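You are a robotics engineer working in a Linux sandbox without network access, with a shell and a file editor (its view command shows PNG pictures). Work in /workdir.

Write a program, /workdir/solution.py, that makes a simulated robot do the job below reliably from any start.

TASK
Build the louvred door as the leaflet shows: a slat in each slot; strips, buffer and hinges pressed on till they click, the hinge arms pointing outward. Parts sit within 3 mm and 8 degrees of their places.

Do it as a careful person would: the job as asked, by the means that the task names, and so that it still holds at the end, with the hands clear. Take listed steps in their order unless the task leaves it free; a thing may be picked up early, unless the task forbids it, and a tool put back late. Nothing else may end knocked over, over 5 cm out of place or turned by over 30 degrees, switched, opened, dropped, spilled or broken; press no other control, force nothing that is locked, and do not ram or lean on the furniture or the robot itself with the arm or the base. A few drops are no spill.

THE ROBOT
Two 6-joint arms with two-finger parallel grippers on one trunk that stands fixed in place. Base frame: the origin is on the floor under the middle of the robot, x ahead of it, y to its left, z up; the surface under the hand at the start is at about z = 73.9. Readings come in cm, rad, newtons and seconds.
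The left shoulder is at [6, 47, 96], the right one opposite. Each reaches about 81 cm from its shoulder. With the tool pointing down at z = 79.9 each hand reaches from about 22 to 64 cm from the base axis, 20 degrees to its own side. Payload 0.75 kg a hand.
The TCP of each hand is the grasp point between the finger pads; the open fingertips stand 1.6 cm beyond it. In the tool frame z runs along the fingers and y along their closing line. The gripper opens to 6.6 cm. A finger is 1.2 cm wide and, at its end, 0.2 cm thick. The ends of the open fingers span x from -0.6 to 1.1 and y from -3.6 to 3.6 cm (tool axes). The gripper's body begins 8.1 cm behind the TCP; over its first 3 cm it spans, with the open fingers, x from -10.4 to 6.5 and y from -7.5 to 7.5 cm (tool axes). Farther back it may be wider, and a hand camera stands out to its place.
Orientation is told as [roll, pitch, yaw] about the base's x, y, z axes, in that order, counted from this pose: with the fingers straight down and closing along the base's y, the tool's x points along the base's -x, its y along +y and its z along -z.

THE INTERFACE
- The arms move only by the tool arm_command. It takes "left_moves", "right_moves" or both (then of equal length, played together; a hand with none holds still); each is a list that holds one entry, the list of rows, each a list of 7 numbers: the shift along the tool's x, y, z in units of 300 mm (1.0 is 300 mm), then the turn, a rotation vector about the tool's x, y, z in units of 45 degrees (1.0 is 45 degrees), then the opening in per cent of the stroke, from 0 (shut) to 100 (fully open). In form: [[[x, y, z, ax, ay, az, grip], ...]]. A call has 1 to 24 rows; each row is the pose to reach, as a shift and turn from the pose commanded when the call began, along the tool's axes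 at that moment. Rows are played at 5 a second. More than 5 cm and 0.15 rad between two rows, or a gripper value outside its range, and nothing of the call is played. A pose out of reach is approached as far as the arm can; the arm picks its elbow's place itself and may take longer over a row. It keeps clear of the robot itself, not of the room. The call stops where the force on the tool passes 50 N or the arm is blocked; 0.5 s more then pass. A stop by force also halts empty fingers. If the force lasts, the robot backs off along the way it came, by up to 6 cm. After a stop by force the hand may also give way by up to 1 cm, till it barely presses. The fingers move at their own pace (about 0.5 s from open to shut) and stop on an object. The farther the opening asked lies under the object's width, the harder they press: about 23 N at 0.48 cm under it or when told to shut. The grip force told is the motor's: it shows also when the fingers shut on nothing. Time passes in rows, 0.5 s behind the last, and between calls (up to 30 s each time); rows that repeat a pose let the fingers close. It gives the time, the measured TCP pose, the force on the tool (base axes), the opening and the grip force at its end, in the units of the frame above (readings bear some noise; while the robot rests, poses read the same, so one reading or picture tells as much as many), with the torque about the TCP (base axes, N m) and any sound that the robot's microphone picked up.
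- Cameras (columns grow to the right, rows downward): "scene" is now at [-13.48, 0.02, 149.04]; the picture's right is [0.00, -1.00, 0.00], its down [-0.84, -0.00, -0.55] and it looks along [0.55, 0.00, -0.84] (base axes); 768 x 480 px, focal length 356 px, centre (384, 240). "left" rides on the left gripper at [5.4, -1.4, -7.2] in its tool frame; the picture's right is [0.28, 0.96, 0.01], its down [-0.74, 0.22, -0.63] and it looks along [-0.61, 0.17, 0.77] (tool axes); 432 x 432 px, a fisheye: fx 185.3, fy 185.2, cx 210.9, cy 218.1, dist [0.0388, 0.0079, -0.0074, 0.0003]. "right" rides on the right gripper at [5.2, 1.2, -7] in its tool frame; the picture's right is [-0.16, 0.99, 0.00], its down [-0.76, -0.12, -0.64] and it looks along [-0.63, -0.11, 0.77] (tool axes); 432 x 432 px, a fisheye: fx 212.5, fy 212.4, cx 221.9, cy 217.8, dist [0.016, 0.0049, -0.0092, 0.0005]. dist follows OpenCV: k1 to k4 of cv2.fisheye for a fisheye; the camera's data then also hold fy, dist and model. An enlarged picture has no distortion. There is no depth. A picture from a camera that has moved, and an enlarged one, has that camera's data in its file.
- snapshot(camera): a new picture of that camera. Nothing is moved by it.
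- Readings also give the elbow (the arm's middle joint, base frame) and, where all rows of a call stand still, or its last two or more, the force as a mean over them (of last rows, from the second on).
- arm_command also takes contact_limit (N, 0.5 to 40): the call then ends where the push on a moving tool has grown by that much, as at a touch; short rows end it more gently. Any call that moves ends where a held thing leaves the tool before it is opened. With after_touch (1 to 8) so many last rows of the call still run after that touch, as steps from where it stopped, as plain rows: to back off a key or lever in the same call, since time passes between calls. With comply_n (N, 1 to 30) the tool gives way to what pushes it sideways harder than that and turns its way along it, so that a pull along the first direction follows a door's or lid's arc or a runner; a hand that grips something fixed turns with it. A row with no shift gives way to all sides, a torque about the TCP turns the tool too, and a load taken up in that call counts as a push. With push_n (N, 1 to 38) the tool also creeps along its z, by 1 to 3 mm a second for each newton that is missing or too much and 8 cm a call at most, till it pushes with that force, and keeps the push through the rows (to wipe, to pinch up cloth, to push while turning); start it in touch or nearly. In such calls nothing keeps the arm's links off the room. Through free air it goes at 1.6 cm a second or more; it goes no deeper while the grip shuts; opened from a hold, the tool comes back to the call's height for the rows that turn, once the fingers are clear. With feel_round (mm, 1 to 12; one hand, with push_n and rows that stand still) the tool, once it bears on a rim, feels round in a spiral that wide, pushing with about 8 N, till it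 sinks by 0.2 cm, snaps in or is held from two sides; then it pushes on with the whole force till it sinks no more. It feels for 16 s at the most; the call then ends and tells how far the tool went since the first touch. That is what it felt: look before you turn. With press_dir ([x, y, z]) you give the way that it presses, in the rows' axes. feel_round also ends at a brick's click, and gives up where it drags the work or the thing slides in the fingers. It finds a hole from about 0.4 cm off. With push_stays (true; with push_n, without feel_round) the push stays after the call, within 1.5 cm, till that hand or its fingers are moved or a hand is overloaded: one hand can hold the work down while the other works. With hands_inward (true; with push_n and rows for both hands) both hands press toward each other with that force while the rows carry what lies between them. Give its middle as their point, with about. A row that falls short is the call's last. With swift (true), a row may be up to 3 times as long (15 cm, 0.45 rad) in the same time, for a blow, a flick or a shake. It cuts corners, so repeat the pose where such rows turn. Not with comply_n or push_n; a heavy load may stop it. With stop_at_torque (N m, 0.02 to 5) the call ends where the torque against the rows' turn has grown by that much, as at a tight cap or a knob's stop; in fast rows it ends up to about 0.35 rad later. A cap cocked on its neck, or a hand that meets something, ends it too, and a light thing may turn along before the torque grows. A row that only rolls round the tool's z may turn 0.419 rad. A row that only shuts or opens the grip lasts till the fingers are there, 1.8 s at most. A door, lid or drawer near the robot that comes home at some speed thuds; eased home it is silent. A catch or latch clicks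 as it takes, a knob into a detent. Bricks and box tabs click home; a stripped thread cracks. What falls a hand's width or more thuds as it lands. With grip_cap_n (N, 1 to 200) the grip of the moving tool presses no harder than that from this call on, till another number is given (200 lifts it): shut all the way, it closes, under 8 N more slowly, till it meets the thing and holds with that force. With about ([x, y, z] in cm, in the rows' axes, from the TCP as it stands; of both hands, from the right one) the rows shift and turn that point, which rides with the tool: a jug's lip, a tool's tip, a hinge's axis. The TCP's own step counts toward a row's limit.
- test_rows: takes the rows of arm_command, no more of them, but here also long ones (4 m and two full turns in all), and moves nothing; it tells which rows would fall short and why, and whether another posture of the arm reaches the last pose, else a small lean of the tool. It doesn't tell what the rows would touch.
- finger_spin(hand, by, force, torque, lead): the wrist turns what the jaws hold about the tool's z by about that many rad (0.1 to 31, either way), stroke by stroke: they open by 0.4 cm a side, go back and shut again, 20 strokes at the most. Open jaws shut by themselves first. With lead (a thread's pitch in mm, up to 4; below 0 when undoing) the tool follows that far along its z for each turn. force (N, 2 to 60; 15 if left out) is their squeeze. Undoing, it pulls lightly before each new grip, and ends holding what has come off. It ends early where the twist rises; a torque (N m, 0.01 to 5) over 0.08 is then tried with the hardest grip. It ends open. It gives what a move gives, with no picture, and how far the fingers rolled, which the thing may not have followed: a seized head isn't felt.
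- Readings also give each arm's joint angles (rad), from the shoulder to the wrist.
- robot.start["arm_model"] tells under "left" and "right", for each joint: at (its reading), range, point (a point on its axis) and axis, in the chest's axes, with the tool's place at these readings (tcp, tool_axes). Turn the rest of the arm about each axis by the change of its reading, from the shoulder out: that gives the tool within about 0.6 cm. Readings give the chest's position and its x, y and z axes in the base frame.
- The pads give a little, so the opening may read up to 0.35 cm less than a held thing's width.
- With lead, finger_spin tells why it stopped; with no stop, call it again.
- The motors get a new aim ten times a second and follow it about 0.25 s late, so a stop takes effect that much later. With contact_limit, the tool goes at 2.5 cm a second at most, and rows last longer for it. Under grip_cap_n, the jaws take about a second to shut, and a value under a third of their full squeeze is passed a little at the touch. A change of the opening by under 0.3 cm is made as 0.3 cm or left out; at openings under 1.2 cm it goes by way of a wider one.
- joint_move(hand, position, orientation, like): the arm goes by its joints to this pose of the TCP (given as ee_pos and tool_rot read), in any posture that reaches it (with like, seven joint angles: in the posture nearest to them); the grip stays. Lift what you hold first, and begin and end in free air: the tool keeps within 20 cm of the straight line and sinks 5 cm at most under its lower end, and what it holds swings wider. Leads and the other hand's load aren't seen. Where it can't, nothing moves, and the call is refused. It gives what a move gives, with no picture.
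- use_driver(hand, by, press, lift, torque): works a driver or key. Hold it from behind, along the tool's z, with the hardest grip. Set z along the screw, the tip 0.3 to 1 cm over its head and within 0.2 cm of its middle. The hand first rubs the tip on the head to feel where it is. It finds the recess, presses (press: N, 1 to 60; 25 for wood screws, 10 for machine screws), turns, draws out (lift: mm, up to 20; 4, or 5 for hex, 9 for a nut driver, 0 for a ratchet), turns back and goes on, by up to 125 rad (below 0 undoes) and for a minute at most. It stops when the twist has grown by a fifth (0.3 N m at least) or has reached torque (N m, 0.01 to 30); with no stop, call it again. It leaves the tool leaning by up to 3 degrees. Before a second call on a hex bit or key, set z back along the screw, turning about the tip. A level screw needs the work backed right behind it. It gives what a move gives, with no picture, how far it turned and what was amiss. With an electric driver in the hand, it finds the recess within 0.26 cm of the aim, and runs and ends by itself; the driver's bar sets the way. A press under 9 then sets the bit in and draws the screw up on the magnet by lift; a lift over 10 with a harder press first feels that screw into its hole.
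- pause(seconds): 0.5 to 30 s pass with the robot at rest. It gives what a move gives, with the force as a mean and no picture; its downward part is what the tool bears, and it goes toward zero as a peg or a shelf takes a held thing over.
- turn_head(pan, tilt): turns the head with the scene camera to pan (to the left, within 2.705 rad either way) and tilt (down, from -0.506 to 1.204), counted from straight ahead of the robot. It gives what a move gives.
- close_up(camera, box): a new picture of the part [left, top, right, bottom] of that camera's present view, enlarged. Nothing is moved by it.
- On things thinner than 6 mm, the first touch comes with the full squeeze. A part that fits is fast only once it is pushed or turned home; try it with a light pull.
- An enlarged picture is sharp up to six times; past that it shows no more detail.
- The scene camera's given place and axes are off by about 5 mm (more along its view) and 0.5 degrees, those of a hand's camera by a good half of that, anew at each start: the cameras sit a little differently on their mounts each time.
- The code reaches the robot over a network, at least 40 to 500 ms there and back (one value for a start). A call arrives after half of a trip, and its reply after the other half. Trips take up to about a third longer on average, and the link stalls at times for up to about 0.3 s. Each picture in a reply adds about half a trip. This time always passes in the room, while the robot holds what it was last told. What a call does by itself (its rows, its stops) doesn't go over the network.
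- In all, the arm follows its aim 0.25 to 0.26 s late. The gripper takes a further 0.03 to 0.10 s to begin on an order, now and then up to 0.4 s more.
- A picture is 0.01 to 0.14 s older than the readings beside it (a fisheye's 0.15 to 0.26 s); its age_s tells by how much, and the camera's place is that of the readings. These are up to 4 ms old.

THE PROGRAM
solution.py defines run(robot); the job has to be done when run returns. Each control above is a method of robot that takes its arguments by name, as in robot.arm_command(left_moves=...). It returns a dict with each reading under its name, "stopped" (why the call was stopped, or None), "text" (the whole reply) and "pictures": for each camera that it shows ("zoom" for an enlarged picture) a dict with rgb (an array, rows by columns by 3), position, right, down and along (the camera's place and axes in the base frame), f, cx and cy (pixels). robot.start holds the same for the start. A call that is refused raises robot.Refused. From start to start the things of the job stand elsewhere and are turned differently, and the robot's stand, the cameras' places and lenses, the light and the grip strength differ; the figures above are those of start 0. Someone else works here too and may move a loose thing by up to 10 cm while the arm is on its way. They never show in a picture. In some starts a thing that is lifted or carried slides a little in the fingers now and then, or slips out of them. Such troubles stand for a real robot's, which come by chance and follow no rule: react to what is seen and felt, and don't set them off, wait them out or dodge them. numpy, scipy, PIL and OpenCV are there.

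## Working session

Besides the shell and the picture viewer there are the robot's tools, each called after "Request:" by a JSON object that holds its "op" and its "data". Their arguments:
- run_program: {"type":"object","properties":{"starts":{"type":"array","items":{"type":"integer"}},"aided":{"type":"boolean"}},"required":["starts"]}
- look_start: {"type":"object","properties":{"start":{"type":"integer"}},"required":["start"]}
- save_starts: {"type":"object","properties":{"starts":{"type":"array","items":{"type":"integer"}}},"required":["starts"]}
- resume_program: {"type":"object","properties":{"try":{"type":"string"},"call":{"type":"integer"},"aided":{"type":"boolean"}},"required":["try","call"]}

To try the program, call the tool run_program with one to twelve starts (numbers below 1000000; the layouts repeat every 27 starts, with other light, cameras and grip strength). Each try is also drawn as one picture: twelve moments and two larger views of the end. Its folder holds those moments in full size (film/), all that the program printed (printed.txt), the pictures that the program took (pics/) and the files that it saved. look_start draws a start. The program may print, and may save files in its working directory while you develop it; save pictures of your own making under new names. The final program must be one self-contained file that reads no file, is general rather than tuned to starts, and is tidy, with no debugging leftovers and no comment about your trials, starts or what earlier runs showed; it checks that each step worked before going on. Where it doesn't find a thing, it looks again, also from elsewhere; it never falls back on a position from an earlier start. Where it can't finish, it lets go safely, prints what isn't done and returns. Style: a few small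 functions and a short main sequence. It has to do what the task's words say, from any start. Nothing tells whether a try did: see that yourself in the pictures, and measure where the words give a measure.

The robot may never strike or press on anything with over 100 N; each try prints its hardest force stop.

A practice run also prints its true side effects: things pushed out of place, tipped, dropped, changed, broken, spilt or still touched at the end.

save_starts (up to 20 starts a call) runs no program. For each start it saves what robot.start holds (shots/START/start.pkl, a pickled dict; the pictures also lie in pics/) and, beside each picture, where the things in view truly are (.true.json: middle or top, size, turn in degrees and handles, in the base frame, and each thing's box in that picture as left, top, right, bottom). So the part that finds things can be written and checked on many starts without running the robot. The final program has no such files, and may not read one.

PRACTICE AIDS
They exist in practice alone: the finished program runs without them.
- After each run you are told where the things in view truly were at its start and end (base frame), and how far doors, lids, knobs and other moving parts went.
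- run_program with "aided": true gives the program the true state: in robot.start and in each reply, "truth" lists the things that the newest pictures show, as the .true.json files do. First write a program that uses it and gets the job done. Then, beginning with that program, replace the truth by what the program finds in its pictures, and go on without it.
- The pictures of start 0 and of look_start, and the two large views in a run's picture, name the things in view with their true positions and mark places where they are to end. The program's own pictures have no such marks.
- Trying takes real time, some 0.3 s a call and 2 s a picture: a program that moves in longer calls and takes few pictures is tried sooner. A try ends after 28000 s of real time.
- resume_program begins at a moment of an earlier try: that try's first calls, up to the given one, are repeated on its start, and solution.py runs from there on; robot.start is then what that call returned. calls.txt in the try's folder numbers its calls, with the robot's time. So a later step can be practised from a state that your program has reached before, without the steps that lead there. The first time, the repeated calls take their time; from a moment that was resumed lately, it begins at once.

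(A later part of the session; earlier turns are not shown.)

View /workdir/v.png

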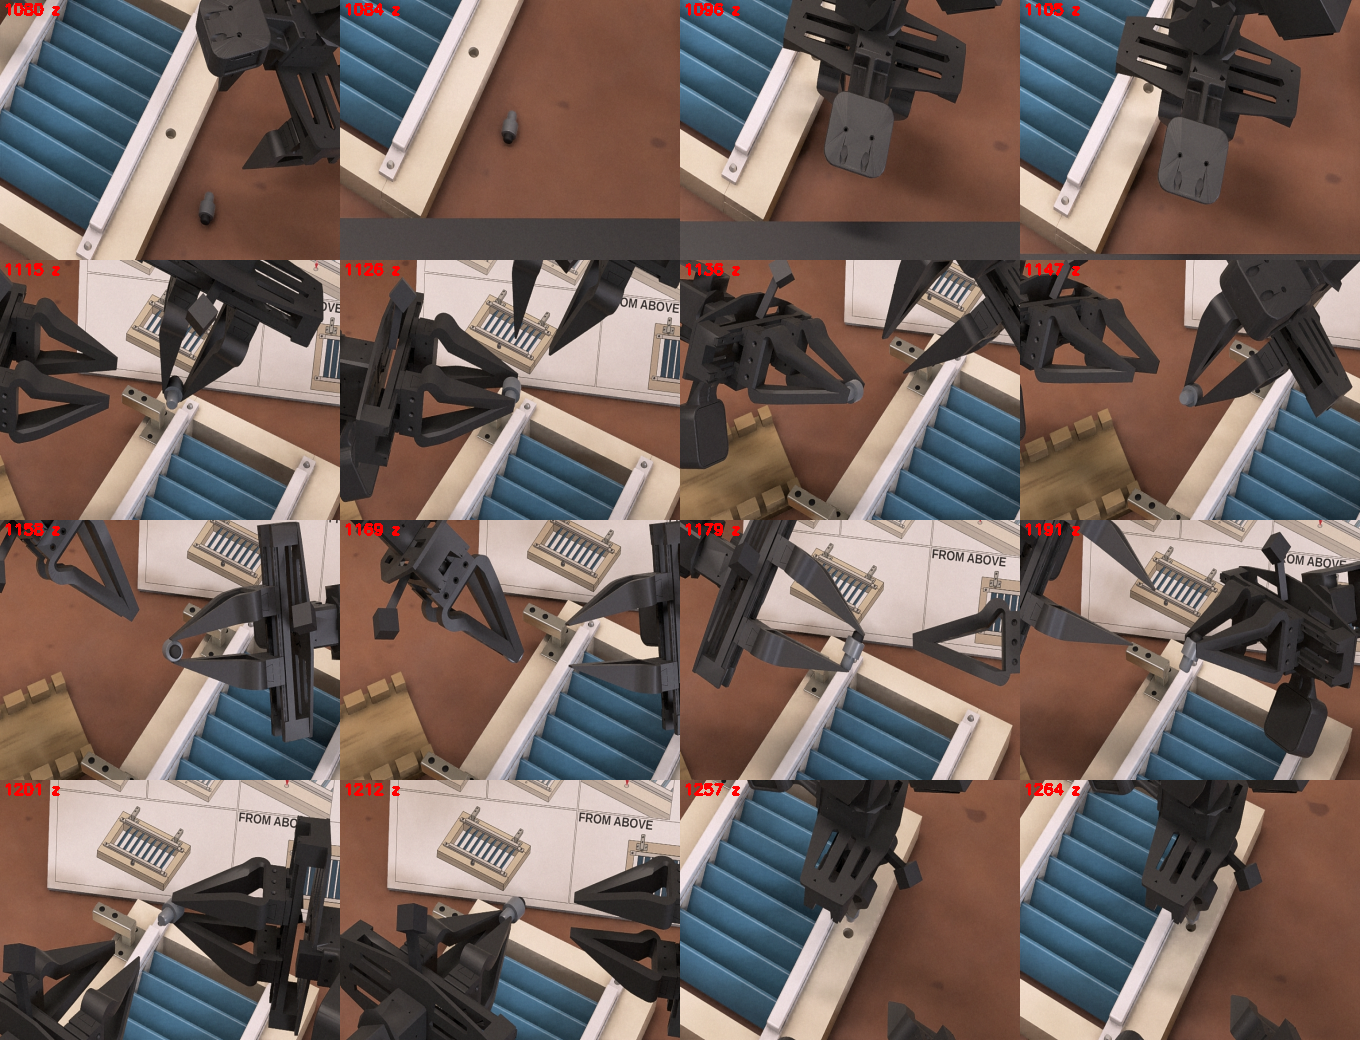

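```bash
cd /workdir; sed -n 1,32p solution.py; grep -n "#" solution.py; grep -n -i "start \|trial\|earlier\|debug\|todo\|print(" solution.py; sed -n '/^class Failed/,/^class Arm/p' solution.py; cmp solution.py bak/final_051.py && echo same
```

```text
"""Builds the louvred door: slats, cover strips, hinges, buffer, in the leaflet's order.

Lengths are in cm, poses are 4x4 matrices in the base frame. Things are found by fitting
edge models to the pictures, and every grasp and insertion is aimed by such a fit.
"""
import collections
import contextlib
import functools
import itertools
import re

import cv2
import numpy as np
from scipy import ndimage
from scipy.linalg import block_diag
from scipy.spatial import ConvexHull
from scipy.spatial.transform import Rotation

X, Y, Z = np.eye(3)
DEG = np.pi / 180
RANDOM = np.random.default_rng(0)


class Failed(Exception):
    """A step did not work."""


class Short(Failed):
    """The robot has kept an arm from a pose."""


class Lost(Exception):
36:# ---------------------------------------------------------------- poses
89:# ---------------------------------------------------------------- edge models
196:# ---------------------------------------------------------------- pictures
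437:# ---------------------------------------------------------------- the kit, at its nominal size
535:# ---------------------------------------------------------------- the arms
703:# ---------------------------------------------------------------- what is where
954:# ---------------------------------------------------------------- grasps and their choice
1123:# ---------------------------------------------------------------- finding things
1125:# A thing's paint, how long its straight edges show, how it may rest (its direction that points down, and its height
1126:# over the bench), and the least likeness at which it counts as found.
1531:# ---------------------------------------------------------------- handling
1941:# ---------------------------------------------------------------- the job
865:        ways.append([out, raised((start + end) / 2, 0.3, 0.3), home, end])
1992:    print("Not done: " + ", ".join(f"{count} x {name}" for name, count in left.items()) if left else "The door is built.")
2002:        print(f"Stopped: {reason}.")
class Failed(Exception):
    """A step did not work."""


class Short(Failed):
    """The robot has kept an arm from a pose."""


class Lost(Exception):
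    """There is no way to go on."""


# ---------------------------------------------------------------- poses

def unit(v):
    return v / (np.linalg.norm(v, axis=-1, keepdims=True) + 1e-12)


def size(v):
    return np.linalg.norm(v, axis=-1)


def pose(p=(0, 0, 0), R=np.eye(3)):
    T = np.eye(4)
    T[:3, :3], T[:3, 3] = R, p
    return T


def shift(x=0, y=0, z=0):
    return pose((x, y, z))


def turn(vector):
    return pose(R=cv2.Rodrigues(np.asarray(vector, float))[0])


def scaling(k):
    return np.diag([k, k, k, 1.0])


def inv(T):
    return np.linalg.inv(T)


def apply(T, points):
    return points @ T[..., :3, :3].mT + (T[:3, 3] if T.ndim == 2 else T[..., None, :3, 3])


def twist(T):
    """Shift and rotation vector of a pose."""
    return np.r_[T[:3, 3], Rotation.from_matrix(T[:3, :3]).as_rotvec()]


def untwist(v):
    return pose(v[:3]) @ turn(v[3:])


def scatter(sigma, count):
    """Random steps, from small ones up to about sigma."""
    twists = RANDOM.normal(0, sigma, (count, 6)) * RANDOM.uniform(0.1, 1, (count, 1))
    steps = np.tile(np.eye(4), (count, 1, 1))
    steps[:, :3, :3], steps[:, :3, 3] = Rotation.from_rotvec(twists[:, 3:]).as_matrix(), twists[:, :3]
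    return steps


# ---------------------------------------------------------------- edge models

NO_EDGES = (None, None, None)


class Shape:
    """Sample points on the edges of a thing, and the convex solids that it fills.

    A sample holds its place, the edge's direction, the normals of the two faces that meet
    there, the radius that the edge is rounded by, and whether it shows inside the outline too.
    Its dots are places that show darker than its paint.
    """

    def __init__(self, step=0.3, short_step=None):
        self.step, self.short_step, self.samples, self.solids, self.hulls = step, short_step, np.zeros((0, 14)), [], []
        self.skin, self.dots = np.zeros((0, 3)), np.zeros((0, 3))

    def line(self, a, b, n1, n2, radius=0.0, crease=True):
        a, b = np.asarray(a, float), np.asarray(b, float)
        count = max(1, round(size(b - a) / (self.short_step if self.short_step and size(b - a) < 4 else self.step)))
        places = a + np.outer((np.arange(count) + 0.5) / count, b - a)
        rest = np.tile(np.r_[unit(b - a), n1, n2, radius, crease], (count, 1))
        self.samples = np.r_[self.samples, np.c_[places, rest]]

    def outline(self, points, normal=Z):
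        """Lines drawn on a face."""
            self.line(a, b, normal, normal)

    def dot(self, x, y, z, radius):
        """A black disc on a top face."""
        self.outline(ring(x, y, z, radius, 14, closed=True))
        self.dots = np.r_[self.dots, [(x, y, z)]]

    def solid(self, foot, top, radius=0.0):
        """The convex solid between two rings; its skin is a sparse set of points along its edges."""
        self.solids.append(np.unique(ConvexHull(np.r_[foot, top]).equations.round(3), axis=0) - [0, 0, 0, radius])
        middle = (foot + top).mean(0) / 2
        foot, top = (r + radius * np.sign(r - middle) for r in (foot[::len(foot) // 8 + 1], top[::len(top) // 8 + 1]))
        edges = zip(np.r_[foot, foot, top], np.r_[np.roll(foot, 1, 0), top, np.roll(top, 1, 0)])
        self.hulls.append(np.concatenate([np.linspace(a, b, int(size(b - a) / (5 * self.step)) + 1, False) for a, b in edges]))
        self.skin = np.unique(np.r_[self.skin, self.hulls[-1]], axis=0)
        return self

    def prism(self, foot, top, radius=0.0, creases=NO_EDGES):
        """A solid with its edges; creases: for foot, sides and top (None: no edges)."""
        both = np.r_[foot, top]
        self.solid(foot, top, radius)
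        up = unit(np.cross(top[1] - top[0], top[2] - top[1]))
        up = up * np.sign(up @ (top[0] - foot[0]))
        sides = unit(np.cross(np.roll(foot, -1, 0) - foot, top - foot))
        sides *= np.sign(np.sum(sides * (foot - both.mean(0)), 1))[:, None]
        for i in range(len(foot)):
            edges = ((foot[i - 1], foot[i], -up), (foot[i], top[i], sides[i]), (top[i - 1], top[i], up))
            for (a, b, normal), crease in zip(edges, creases):
                if crease is not None:
                    self.line(a, b, normal, sides[i - 1], radius, crease)

    def box(self, xs, ys, zs, radius=0.0, creases=NO_EDGES):
        xs, ys, zs = ((lo + radius, hi - radius) for lo, hi in (xs, ys, zs))
        self.prism(rectangle(xs, ys, zs[0]), rectangle(xs, ys, zs[1]), radius, creases)
        return self

    def scaled(self, k, edges=True):
        s = Shape()
        s.samples = self.samples[:None if edges else 0] * np.r_[k, k, k, np.ones(9), k, 1]
        s.solids = [planes * [1, 1, 1, k] for planes in self.solids]
        s.skin, s.dots, s.hulls = self.skin * k, self.dots * k, [hull * k for hull in self.hulls]
        return s


def rectangle(xs, ys, z):
    return np.array([(xs[0], ys[0], z), (xs[1], ys[0], z), (xs[1], ys[1], z), (xs[0], ys[1], z)], float)


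def ring(x, y, z, radius, count=20, closed=False):
    a = np.arange(count + closed) * 2 * np.pi / count
    return np.c_[np.cos(a), np.sin(a), 0 * a] * radius / np.cos(np.pi / count) + [x, y, z]


def hidden(points, scene):
    """Which points (camera frame) lie behind one of the scene's (shape, pose in the camera frame)."""
    out = np.zeros(len(points), bool)
    end = 1 - 0.25 / np.linalg.norm(points, axis=1)
    for shape, T in scene:
        back = inv(T)
        rays = points @ back[:3, :3].T
        for planes in shape.solids:
            rate = rays @ planes[:, :3].T + 1e-9
            at = -(planes @ back[:, 3] + 0.03) / rate
            enter = np.where(rate < 0, at, 0).max(1)
            out |= (enter > 0) & (enter < np.minimum(np.where(rate > 0, at, 1).min(1), end))
    return out


def clearance(shape, points):
    """How far the nearest of the points (or of each set of them) lies outside a shape."""
    flat = np.c_[points.reshape(-1, 3), np.ones(points.size // 3)].T.astype(np.float32, order="C")
    least = np.min([(planes.astype(np.float32) @ flat).max(0) for planes in shape.solids], 0)
    return least.reshape(points.shape[:-1]).min(-1)


def gap(a, b, T):
    """The room between shapes a and b, where b lies at T (or at each of many T) in a's frame."""
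    return np.minimum(clearance(a, apply(T, b.skin)), clearance(b, apply(inv(T), a.skin)))


# ---------------------------------------------------------------- pictures

def white_balance(rgb):
    """Gains that make the palest part of a picture white; what is overexposed doesn't count."""
    pixels = cv2.GaussianBlur(rgb, (0, 0), 0.7).reshape(-1, 3)
    paleness = pixels.min(1) * (pixels.max(1) < 245)
    white = np.median(pixels[paleness >= np.quantile(paleness, 0.97)], 0)
    return white.max() / white


def hue(tone):
    return tone - tone.mean(-1, keepdims=True)


class View:
    """A picture, its camera's true pose (eye), the arm that it rides on, and the arms' bodies at that time."""

    def __init__(self, picture):
        self.rgb = picture["rgb"]
        self.told = pose(picture["position"], Rotation.from_matrix(
            np.c_[picture["right"], picture["down"], picture["along"]]).as_matrix())
        self.eye, self.arm, self.bodies = self.told, None, []
        self.f = np.array([picture["f"], picture.get("fy", picture["f"])])
        self.centre = np.array([picture["cx"], picture["cy"]]) - 0.5
        self.dist = picture.get("dist")
        self.size = np.array(self.rgb.shape[1::-1])
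        self.tone = cv2.GaussianBlur(np.log(self.rgb.astype(np.float32) + 40), (0, 0), 0.8)
        self.door = np.zeros(self.size[::-1], bool)

    def project(self, P):
        if self.dist is None:
            return P[..., :2] / P[..., 2:].clip(1e-3) * self.f + self.centre
        r = np.linalg.norm(P[..., :2], axis=-1, keepdims=True) + 1e-9
        a = np.arctan2(r, P[..., 2:]).clip(0, 1.4)
        return P[..., :2] / r * a * np.polyval(np.r_[self.dist[::-1], 1], a * a) * self.f + self.centre

    def rays(self, uv):
        """Directions in the base frame."""
        xy = (uv - self.centre) / self.f
        r = size(xy)[..., None] + 1e-9
        angles = np.linspace(0, 1.4, 200)
        a = np.arctan(r) if self.dist is None else np.interp(r, angles * np.polyval(np.r_[self.dist[::-1], 1], angles ** 2), angles)
        return np.concatenate([xy / r * np.sin(a), np.cos(a)], -1) @ self.eye[:3, :3].T

    def ground(self, uv, height):
        """Where the pixels' rays come down to a height."""
        rays = self.rays(uv)
        return self.eye[:3, 3] + rays * ((height - self.eye[2, 3]) / rays[..., 2].clip(None, -0.05))[..., None]

    def pixels(self, points):
        return self.project(apply(inv(self.eye), points))

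    def at(self, image, uv):
        ij = np.round(uv).astype(int).clip(0, self.size - 1)
        return image[ij[..., 1], ij[..., 0]]

    def covered(self, scene, spare=3):
        """Which pixels a scene of (shape, pose) covers, with some to spare. A fisheye bends the outlines."""
        mask = np.zeros(self.size[::-1], np.uint8)
        for P in (unit(apply(inv(self.eye) @ T, hull)) for shape, T in scene for hull in shape.hulls):
            P = P[P[:, 2] > 0.2]
            if len(P):
                corners = P[cv2.convexHull((P[:, :2] / P[:, 2:]).astype(np.float32), returnPoints=False).ravel()]
                rim = np.linspace(corners, np.roll(corners, -1, 0), 16, axis=1).reshape(-1, 3)
                cv2.fillPoly(mask, [self.project(rim).round().astype(np.int32)], 1)
        return cv2.dilate(mask, np.ones((3, 3)), iterations=spare) > 0

    def bench(self):
        """The tone of the bench, which is what shows warmest."""
        tones = self.tone[::4, ::4]
        cool = tones[..., 2] - tones[..., 0]
        return np.median(tones[cool <= np.quantile(cool, 0.3)], 0)

    def clutter(self, points):
        """How much of the picture around each of these points is not bare bench."""
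        off = self.tone - self.bench
        unlike = (size(hue(off)) > 0.35 * size(hue(self.bench))) | (np.abs(off.mean(2)) > 0.35)
        return self.at(cv2.blur(unlike.astype(np.float32), (21, 21)), self.pixels(points))

    def paints(self):
        """How well each pixel suits each paint (0 to 1)."""
        def ramp(v, lo, hi):
            return ((v - lo) / (hi - lo)).clip(0, 1).astype(np.float16)

        cool = self.tone[..., 2] - self.tone[..., 0]
        pale, light = size(hue(self.tone - self.bench)) / size(hue(self.bench)), self.tone[..., 2] - self.bench[2]
        blue = ramp(cool, 0.15, 0.3)
        shade = cv2.dilate(self.tone[..., 2] * (blue > 0.5), np.ones((21, 21))) - self.tone[..., 2]
        warm = size(hue(self.tone)) / size(hue(self.bench)) * (cool < 0)
        cream = ramp(pale, 0.22, 0.42) * ramp(light, 0.15, 0.35) * (1 - blue)
        return {"blue": blue, "lit blue": blue * ramp(shade, 0.35, 0.15), "wood": ramp(warm, 0.3, 0.5),
                "cream": cream, "white": np.maximum(cream, ramp(pale, 0.4, 0.65) * ramp(light, -0.45, -0.15) * (1 - blue)),
                "grey": ramp(pale, 0.55, 0.8) * (1 - blue), "steel": ramp(pale, -0.2, 0.3) * (1 - blue)}

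    def segments(self):
        """Straight edges, as pairs of pixels."""
        channels = (110 * (self.tone.mean(2) - 3.6), 128 + 120 * (self.tone[..., 2] - self.tone[..., 0]))
        found = [cv2.createLineSegmentDetector(quant=1.0).detect(c.clip(0, 255).astype(np.uint8))[0] for c in channels]
        return np.concatenate([np.zeros((0, 2, 2))] + [f.reshape(-1, 2, 2) for f in found if f is not None])

    def shows(self, uv, margin=6):
        inside = np.all((uv > margin) & (uv < self.size - 1 - margin), axis=-1)
        if self.dist is None:
            return inside
        return inside & (np.linalg.norm(uv - self.centre, axis=-1) < self.size[0] / 2 - margin)

    def read(self, image, uv):
        uv = uv.astype(np.float32)
        return cv2.remap(image, uv[..., 0], uv[..., 1], cv2.INTER_LINEAR, borderMode=cv2.BORDER_REPLICATE)

    def distances(self):
        """For each of eight directions, the pixels from everywhere to the nearest edge that runs about that way."""
        gx, gy = (cv2.Sobel(self.tone, cv2.CV_32F, *d, scale=125).astype(np.int16) for d in ((1, 0), (0, 1)))
        edges = np.nonzero(cv2.Canny(gx, gy, 14, 28, L2gradient=True))
        way = np.angle(np.sum((gx[edges] + 1j * gy[edges]) ** 2, 1))
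        maps = np.ones((8, *self.size[::-1]), np.float16)
        for k, plain in enumerate(maps):
            plain[edges] = np.cos(way - k * np.pi / 4) <= 0.72
            plain[:] = cv2.distanceTransform(plain.astype(np.uint8), cv2.DIST_L2, 3).clip(0, 100)
        return maps

    def edge_distance(self, uv, normals):
        way = np.round(np.arctan2(normals[..., 1], normals[..., 0]) * 8 / np.pi).astype(int) % 8
        ij = np.round(uv).astype(int).clip(0, self.size - 1)
        return self.distances[way, ij[..., 1], ij[..., 0]].astype(np.float32)

    def edge_offset(self, uv, normals, reach):
        """Pixels along each normal to the likeliest edge, and how clear that edge is (0 to 1)."""
        steps = np.arange(-np.ceil(reach) - 2, np.ceil(reach) + 3)
        lines = uv[:, None] + steps[:, None] * normals[:, None]
        along = normals[:, None, ::-1] * [1, -1]
        tones = sum(self.read(self.tone, lines + k * along) for k in (-1.5, 0, 1.5)) / 3
        g = np.sqrt(np.mean((tones[:, 2:] - tones[:, :-2]) ** 2, 2)) / 2
        a, b, c = g[:, :-2], g[:, 1:-1], g[:, 2:]
        offsets = steps[2:-2] + (c - a) / (2 * (2 * b - a - c).clip(1e-6))
        clear = ((b > a) & (b >= c)) * ((b - 0.006) / (b + 0.015)).clip(0)
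        best = np.arange(len(uv)), np.argmax(clear * np.exp(-(steps[2:-2] / reach) ** 2), 1)
        return offsets[best].clip(-99, 99), clear[best]

    def edges(self, shape, T, scene=()):
        """The edges seen of a shape at T in the camera frame: places, directions, and which are outline."""
        P, along, n1, n2, radius, crease = np.split(shape.samples, [3, 6, 9, 12, 13], 1)
        eye = unit(inv(T)[:3, 3] - P)
        f1, f2 = np.sum(n1 * eye, 1), np.sum(n2 * eye, 1)
        rim = f1 * f2 < 0
        along = np.where(np.sum(np.cross(eye, along) * (n1 + n2), 1, keepdims=True) < 0, -along, along)
        P = P + radius * unit(np.where(rim[:, None], np.cross(eye, along), n1 + n2))
        seen = rim | ((np.minimum(f1, f2) > 0) & (np.maximum(f1, f2) > 0.15) & (crease[:, 0] > 0))
        seen &= self.shows(self.project(apply(T, P))) & (np.abs(np.sum(along * eye, 1)) < 0.96)
        seen[seen] = ~hidden(apply(T, P[seen]), scene or [(shape, T)])
        return P[seen], along[seen], rim[seen]

    def place(self, T, P, along):
        """Pixels and pixel normals of edge samples."""
        uv = self.project(apply(T, P))
        return uv, unit(self.project(apply(T, P + 0.01 * along)) - uv)[:, ::-1] * [1, -1]


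class Fit:
    """Fits numbers x to pictures; they are expected at zero, within sigma or with that covariance.

    scenes(x) gives for each view a list of (shape, pose in the camera frame).
    """

    def __init__(self, views, scenes, sigma):
        self.views, self.scenes = views, scenes
        self.root = np.diag(sigma) if np.ndim(sigma) == 1 else np.linalg.cholesky(sigma)
        self.z = np.zeros(len(sigma))

    @property
    def x(self):
        return self.root @ self.z

    def linearise(self):
        """For each shape seen: its samples' labels, the view, pixels, normals, and how the pixels move per sigma."""
        nudged = [self.scenes(self.x + 1e-3 * step) for step in self.root.T]
        for i, (view, scene) in enumerate(zip(self.views, self.scenes(self.x))):
            for j, (shape, T) in enumerate(scene):
                P, along, _ = view.edges(shape, T, scene) if len(shape.samples) else ([], [], [])
                if len(P):
                    uv, normals = view.place(T, P, along)
                    moved = view.project(np.array([apply(other[i][j][1], P) for other in nudged]))
                    yield np.outer(np.ones(len(P)), [i, j, 0]) + np.outer(along[:, 1] ** 2 > 0.9, Z), view, uv, normals, (moved - uv) * 1e3

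    def search(self, rounds=7, count=1200):
        """A coarse random search that narrows down on the best match."""
        terms = [(view, uv[::k], normals[::k], slope[:, ::k])
                 for _, view, uv, normals, slope in self.linearise() for k in [len(uv) // 120 + 1]]
        if not terms:
            return self
        slopes = np.concatenate([term[3] for term in terms], 1).reshape(len(self.z), -1)
        ways, gains, _ = np.linalg.svd(slopes, full_matrices=False)
        ways = ways[:, gains > min(8, gains[0] / 2)]
        tries = 1.2 * RANDOM.standard_normal((count, ways.shape[1])) @ ways.T
        for tolerance in np.geomspace(5, 1.5, rounds):
            score = -0.5 * np.sum((tries + self.z) ** 2, 1)
            for view, uv, normals, slope in terms:
                d = view.edge_distance(uv + np.tensordot(tries, slope, 1), normals)
                score += np.sum(1 / (1 + (d / tolerance) ** 2), 1)
            elite = tries[np.argsort(-score)[:count // 20]]
            a, b, c = elite[RANDOM.integers(len(elite), size=(3, count))]
            tries = np.r_[elite, a + (b - c) * RANDOM.uniform(0.1, 0.6, (count, 1))]
        self.z = self.z + elite[0]
        return self

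    def refine(self, reaches=(5, 3, 2, 1.5)):
        """Least squares on the nearest edges; then hits tells how well each sample is borne out."""
        for reach in reaches:
            terms = [(labels, np.einsum("knd,nd->nk", slope, normals), *view.edge_offset(uv, normals, reach))
                     for labels, view, uv, normals, slope in self.linearise()]
            step = np.zeros(len(self.z))
            for tolerance in reach * np.array([1, 0.7, 0.5, 0.35, 0.35]):
                H, g = np.eye(len(step)), -self.z
                for _, J, offset, clear in terms:
                    w = clear / (1 + ((offset - J @ step) / tolerance) ** 2) / (0.5 + tolerance) ** 2
                    H, g = H + (J.T * w) @ J, g + (J.T * w) @ offset
                step = np.linalg.solve(H, g)
            self.z = self.z + step
        self.spread = self.root @ inv(H) @ self.root.T
        self.labels = np.concatenate([np.zeros((0, 3))] + [term[0] for term in terms])
        self.hits = np.concatenate([[]] + [(clear > 0.15) * np.exp(-((offset - J @ step) / 1.2) ** 2)
                                           for _, J, offset, clear in terms])
        self.score = self.hits.sum() - self.z @ self.z
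        return self

    def match(self, index):
        """The share of a shape's visible edges that the pictures bear out."""
        hits = self.hits[self.labels[:, 1] == index]
        return hits.sum() / (len(hits) + 3)

    def worst_match(self, index):
        """The same for the view, or the direction (lengthwise or not), that bears it out least."""
        views, shapes, lengthwise = self.labels.T
        groups = [views == i for i in range(len(self.views))] + [lengthwise == i for i in (0, 1)]
        return min((hits.sum() + 7) / (len(hits) + 10) for hits in (self.hits[group & (shapes == index)] for group in groups))


# ---------------------------------------------------------------- the kit, at its nominal size

FRAME_HEIGHT = 3.4
SLOT_LEAN = 35 * DEG
SLOT_PITCH = 3.0
FINGER_END = np.array([(-0.17, 0, 1.63), (0.8, 0, 1.63)])
PINCH = np.array([0.32, 0, 1.25])


def frame_shape():
    """Origin in the middle of the top face; the slots lean toward +x, the hinges go on at +y."""
    s = Shape(0.5)
    s.box((-16.5, 16.5), (-12.3, 12.3), (-FRAME_HEIGHT, 0), creases=(False, False, True))
    s.solids = []
    slots = SLOT_PITCH * np.arange(8)
    for k in (-1, 1):
        s.box((-16.5, 16.5), sorted((7 * k, 12.3 * k)), (-FRAME_HEIGHT, 0))
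        s.box(sorted((13.5 * k, 16.5 * k)), (-7, 7), (-FRAME_HEIGHT, 0))
        mouths = [(x + dx, k * y, 0) for x in slots for dx, y in ((-9.97, 7), (-9.97, 8), (-8.86, 8), (-8.86, 7))]
        s.outline([(-13.5, 0, 0), (-13.5, 7 * k, 0), *mouths, (13.5, 7 * k, 0), (13.5, 0, 0)])
        s.outline([(-13.5, 7 * k, -FRAME_HEIGHT), (13.5, 7 * k, -FRAME_HEIGHT)], -k * Y)
        s.outline([(13.5 * k, -7, -FRAME_HEIGHT), (13.5 * k, 7, -FRAME_HEIGHT)], -k * X)
        s.outline(ring(10.5 * k, 10.3, 0, 1.35, closed=True))
        for y in (-7.8, 7.8):
            s.prism(ring(14.3 * k, y, 0, 0.29, 10), ring(14.3 * k, y, 0.8, 0.29, 10), creases=(None, False, None))
    s.outline(ring(0, -10.3, 0, 0.55, 14, closed=True))
    s.dots = np.array([(x, y, 0) for x in (-10, -3.3, 3.3, 10) for y in (-3.5, 3.5)])
    return s


def slat_shape():
    """Origin in the middle; its length runs along y, its width along z."""
    s = Shape(0.35, 0.14)
    s.box((-0.3, 0.3), (-7.9, 7.9), (-1.6, 1.6), 0.2, creases=(False,) * 3)
    return s


def strip_shape():
    """Origin in the middle of the underside; its length runs along y."""
    s = Shape(0.5, 0.15)
    s.box((-0.8, 0.8), (-15.3, 15.3), (0, 0.5), creases=(False, False, True))
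    s.box((-0.72, 0.72), (-12.8, 12.8), (0.35, 1.55), 0.15, creases=(None, False, True))
    for y in (-14.3, 14.3):
        s.dot(0, y, 0.5, 0.35)
    return s


def hinge_shape():
    """Origin under the plate, on the cup's axis; the arm points along +y."""
    s = Shape(0.25)
    s.prism(ring(0, 0, -1.12, 1.28), ring(0, 0, 0, 1.28), creases=(False, False, None))
    s.box((-2.4, 2.4), (-1.18, 1.18), (0, 0.12), creases=(False, None, False))
    s.box((-0.56, 0.56), (-0.62, 0.36), (0.12, 1.57), creases=(None, False, None))
    s.box((-0.78, 0.78), (-0.75, 4.64), (1.57, 2.88), 0.1, creases=(True, True, True))
    for dot in ((0, 1.89, 2.88, 0.345), (0, 3.7, 2.88, 0.345), (-1.8, 0, 0.12, 0.3), (1.8, 0, 0.12, 0.3)):
        s.dot(*dot)
    return s


def buffer_shape():
    """Origin under the body, where the peg begins; the black tip points along +z."""
    s = Shape(0.15)
    s.prism(ring(0, 0, -0.95, 0.35, 14), ring(0, 0, 0, 0.35, 14), 0.15, (False, False, None))
    s.prism(ring(0, 0, 0.05, 0.75, 24), ring(0, 0, 1.15, 0.75, 24), 0.05, (True, False, True))
    s.prism(ring(0, 0, 1.2, 0.25, 14), ring(0, 0, 1.56, 0.25, 14), 0.25, (None, False, False))
    s.outline(ring(0, 0, 1.21, 0.5, 14, closed=True))
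    s.dots = np.array([(0, 0, 1.7)])
    return s


@functools.cache
def gripper_shape(width, edges=None):
    """The gripper in the tool frame; with edges=False, the outline of the fingers' ends is sampled."""
    s = Shape()
    for k in (-1, 1):
        tip, waist, bulge, root = (rectangle(xs, k * (width / 2 + np.array(ys)), z) for xs, ys, z in (
            ((-0.17, 0.8), (0.02, 0.195), 1.63), ((-1.63, 1.63), (0.42, 2.02), -2.5),
            ((-2.6, 3.0), (0.6, 3.0), -4.0), ((-2.8, 3.0), (0.8, 3.0), -7.6)))
        s.step = 0.15
        s.prism(waist, tip, creases=(None, edges, edges))
        s.step = 0.5
        s.solid(waist, bulge)
        s.solid(bulge, root)
    s.box((-4.2, 2.5), (-3.0, 3.0), (-22, -10.2))
    s.step = 0.3
    s.box((-2.6, 2.6), (-8.0, 8.0), (-12.5, -7.6)).box((4.0, 7.0), (-2.8, 2.8), (-11.4, -7.8))
    s.solid(rectangle((-11.0, -5.6), (-2.9, 2.9), -9.5), rectangle((-12.5, -3.6), (-2.9, 2.9), -14.5))
    s.skin = np.r_[s.skin, rectangle((4.0, 6.8), (-2.7, 2.7), -5.6)]
    return s


FRAME, SLAT, STRIP, HINGE, BUFFER = frame_shape(), slat_shape(), strip_shape(), hinge_shape(), buffer_shape()
HOLDER = Shape(0.5).box((-3.5, 3.5), (-13.5, 13.5), (-0.85, 0.85), creases=(True, False, True))
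RACK_BAY = (Shape(1).box((-1.7, 1.7), (-6, 6), (-2.4, -1.7))
            .box((-1.7, 1.7), (-6, -4.6), (-2.4, -0.4)).box((-1.7, 1.7), (4.6, 6), (-2.4, -0.4)))
LINK = Shape(1).box((-2.5, 2.5), (-3, 3), (-2, 31))


# ---------------------------------------------------------------- the arms

UPPER_ARM, FOREARM, HAND, ELBOW_BEND, STROKE = 30.594, 30.0, 19.97, 0.1965, 6.6
AXES = (Z, Y, Y, Z, Y, Z)
JOINT_RANGE = np.array([(-3.0, -1.8, 0.4, -3.03, 0.15, -3.03), (3.0, 1.22, 3.0, 3.03, 2.2, 3.03)])
JOINT_OFFSET = np.array([0.018, 0.008, 0.01, 0.045, 0.028, 0.028])
DEAD_BAND = np.array([0.0015, 0.011, 0.0055, 0.0015, 0.0015, 0.0015])
SAG = np.array([0, 0.02, 0.006, 0, 0, 0])
STIFFNESS = 100 * np.array([70, 235, 250, 55, 85, 10])
HAND_PLAY = np.repeat([0.08, 0.004], 3)


class Controls:
    """Calls the robot's controls, and notes whether a part has been heard to click home and not to pop out again."""

    def __init__(self, robot):
        self.robot, self.start, self.clicked = robot, robot.start, False
        self.gains = {camera: white_balance(picture["rgb"]) for camera, picture in robot.start["pictures"].items()}

    def call(self, control, **arguments):
        try:
            reply = getattr(self.robot, control)(**arguments)
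        except self.robot.Refused as refusal:
            raise Failed(f"{control} was refused: {refusal}") from None
        for sound in re.findall("snap|click|pop", str(reply.get("heard"))):
            self.clicked = sound != "pop"
        return reply

    def picture(self, camera, box=None):
        """A picture, or a part of it enlarged, without the camera's colour cast."""
        reply = self.call("close_up", camera=camera, box=box) if box else self.call("snapshot", camera=camera)
        picture = reply["pictures"]["zoom" if box else camera]
        return {**picture, "rgb": (picture["rgb"] * self.gains[camera]).round().clip(0, 255).astype(np.uint8)}


class Arm:
same
```

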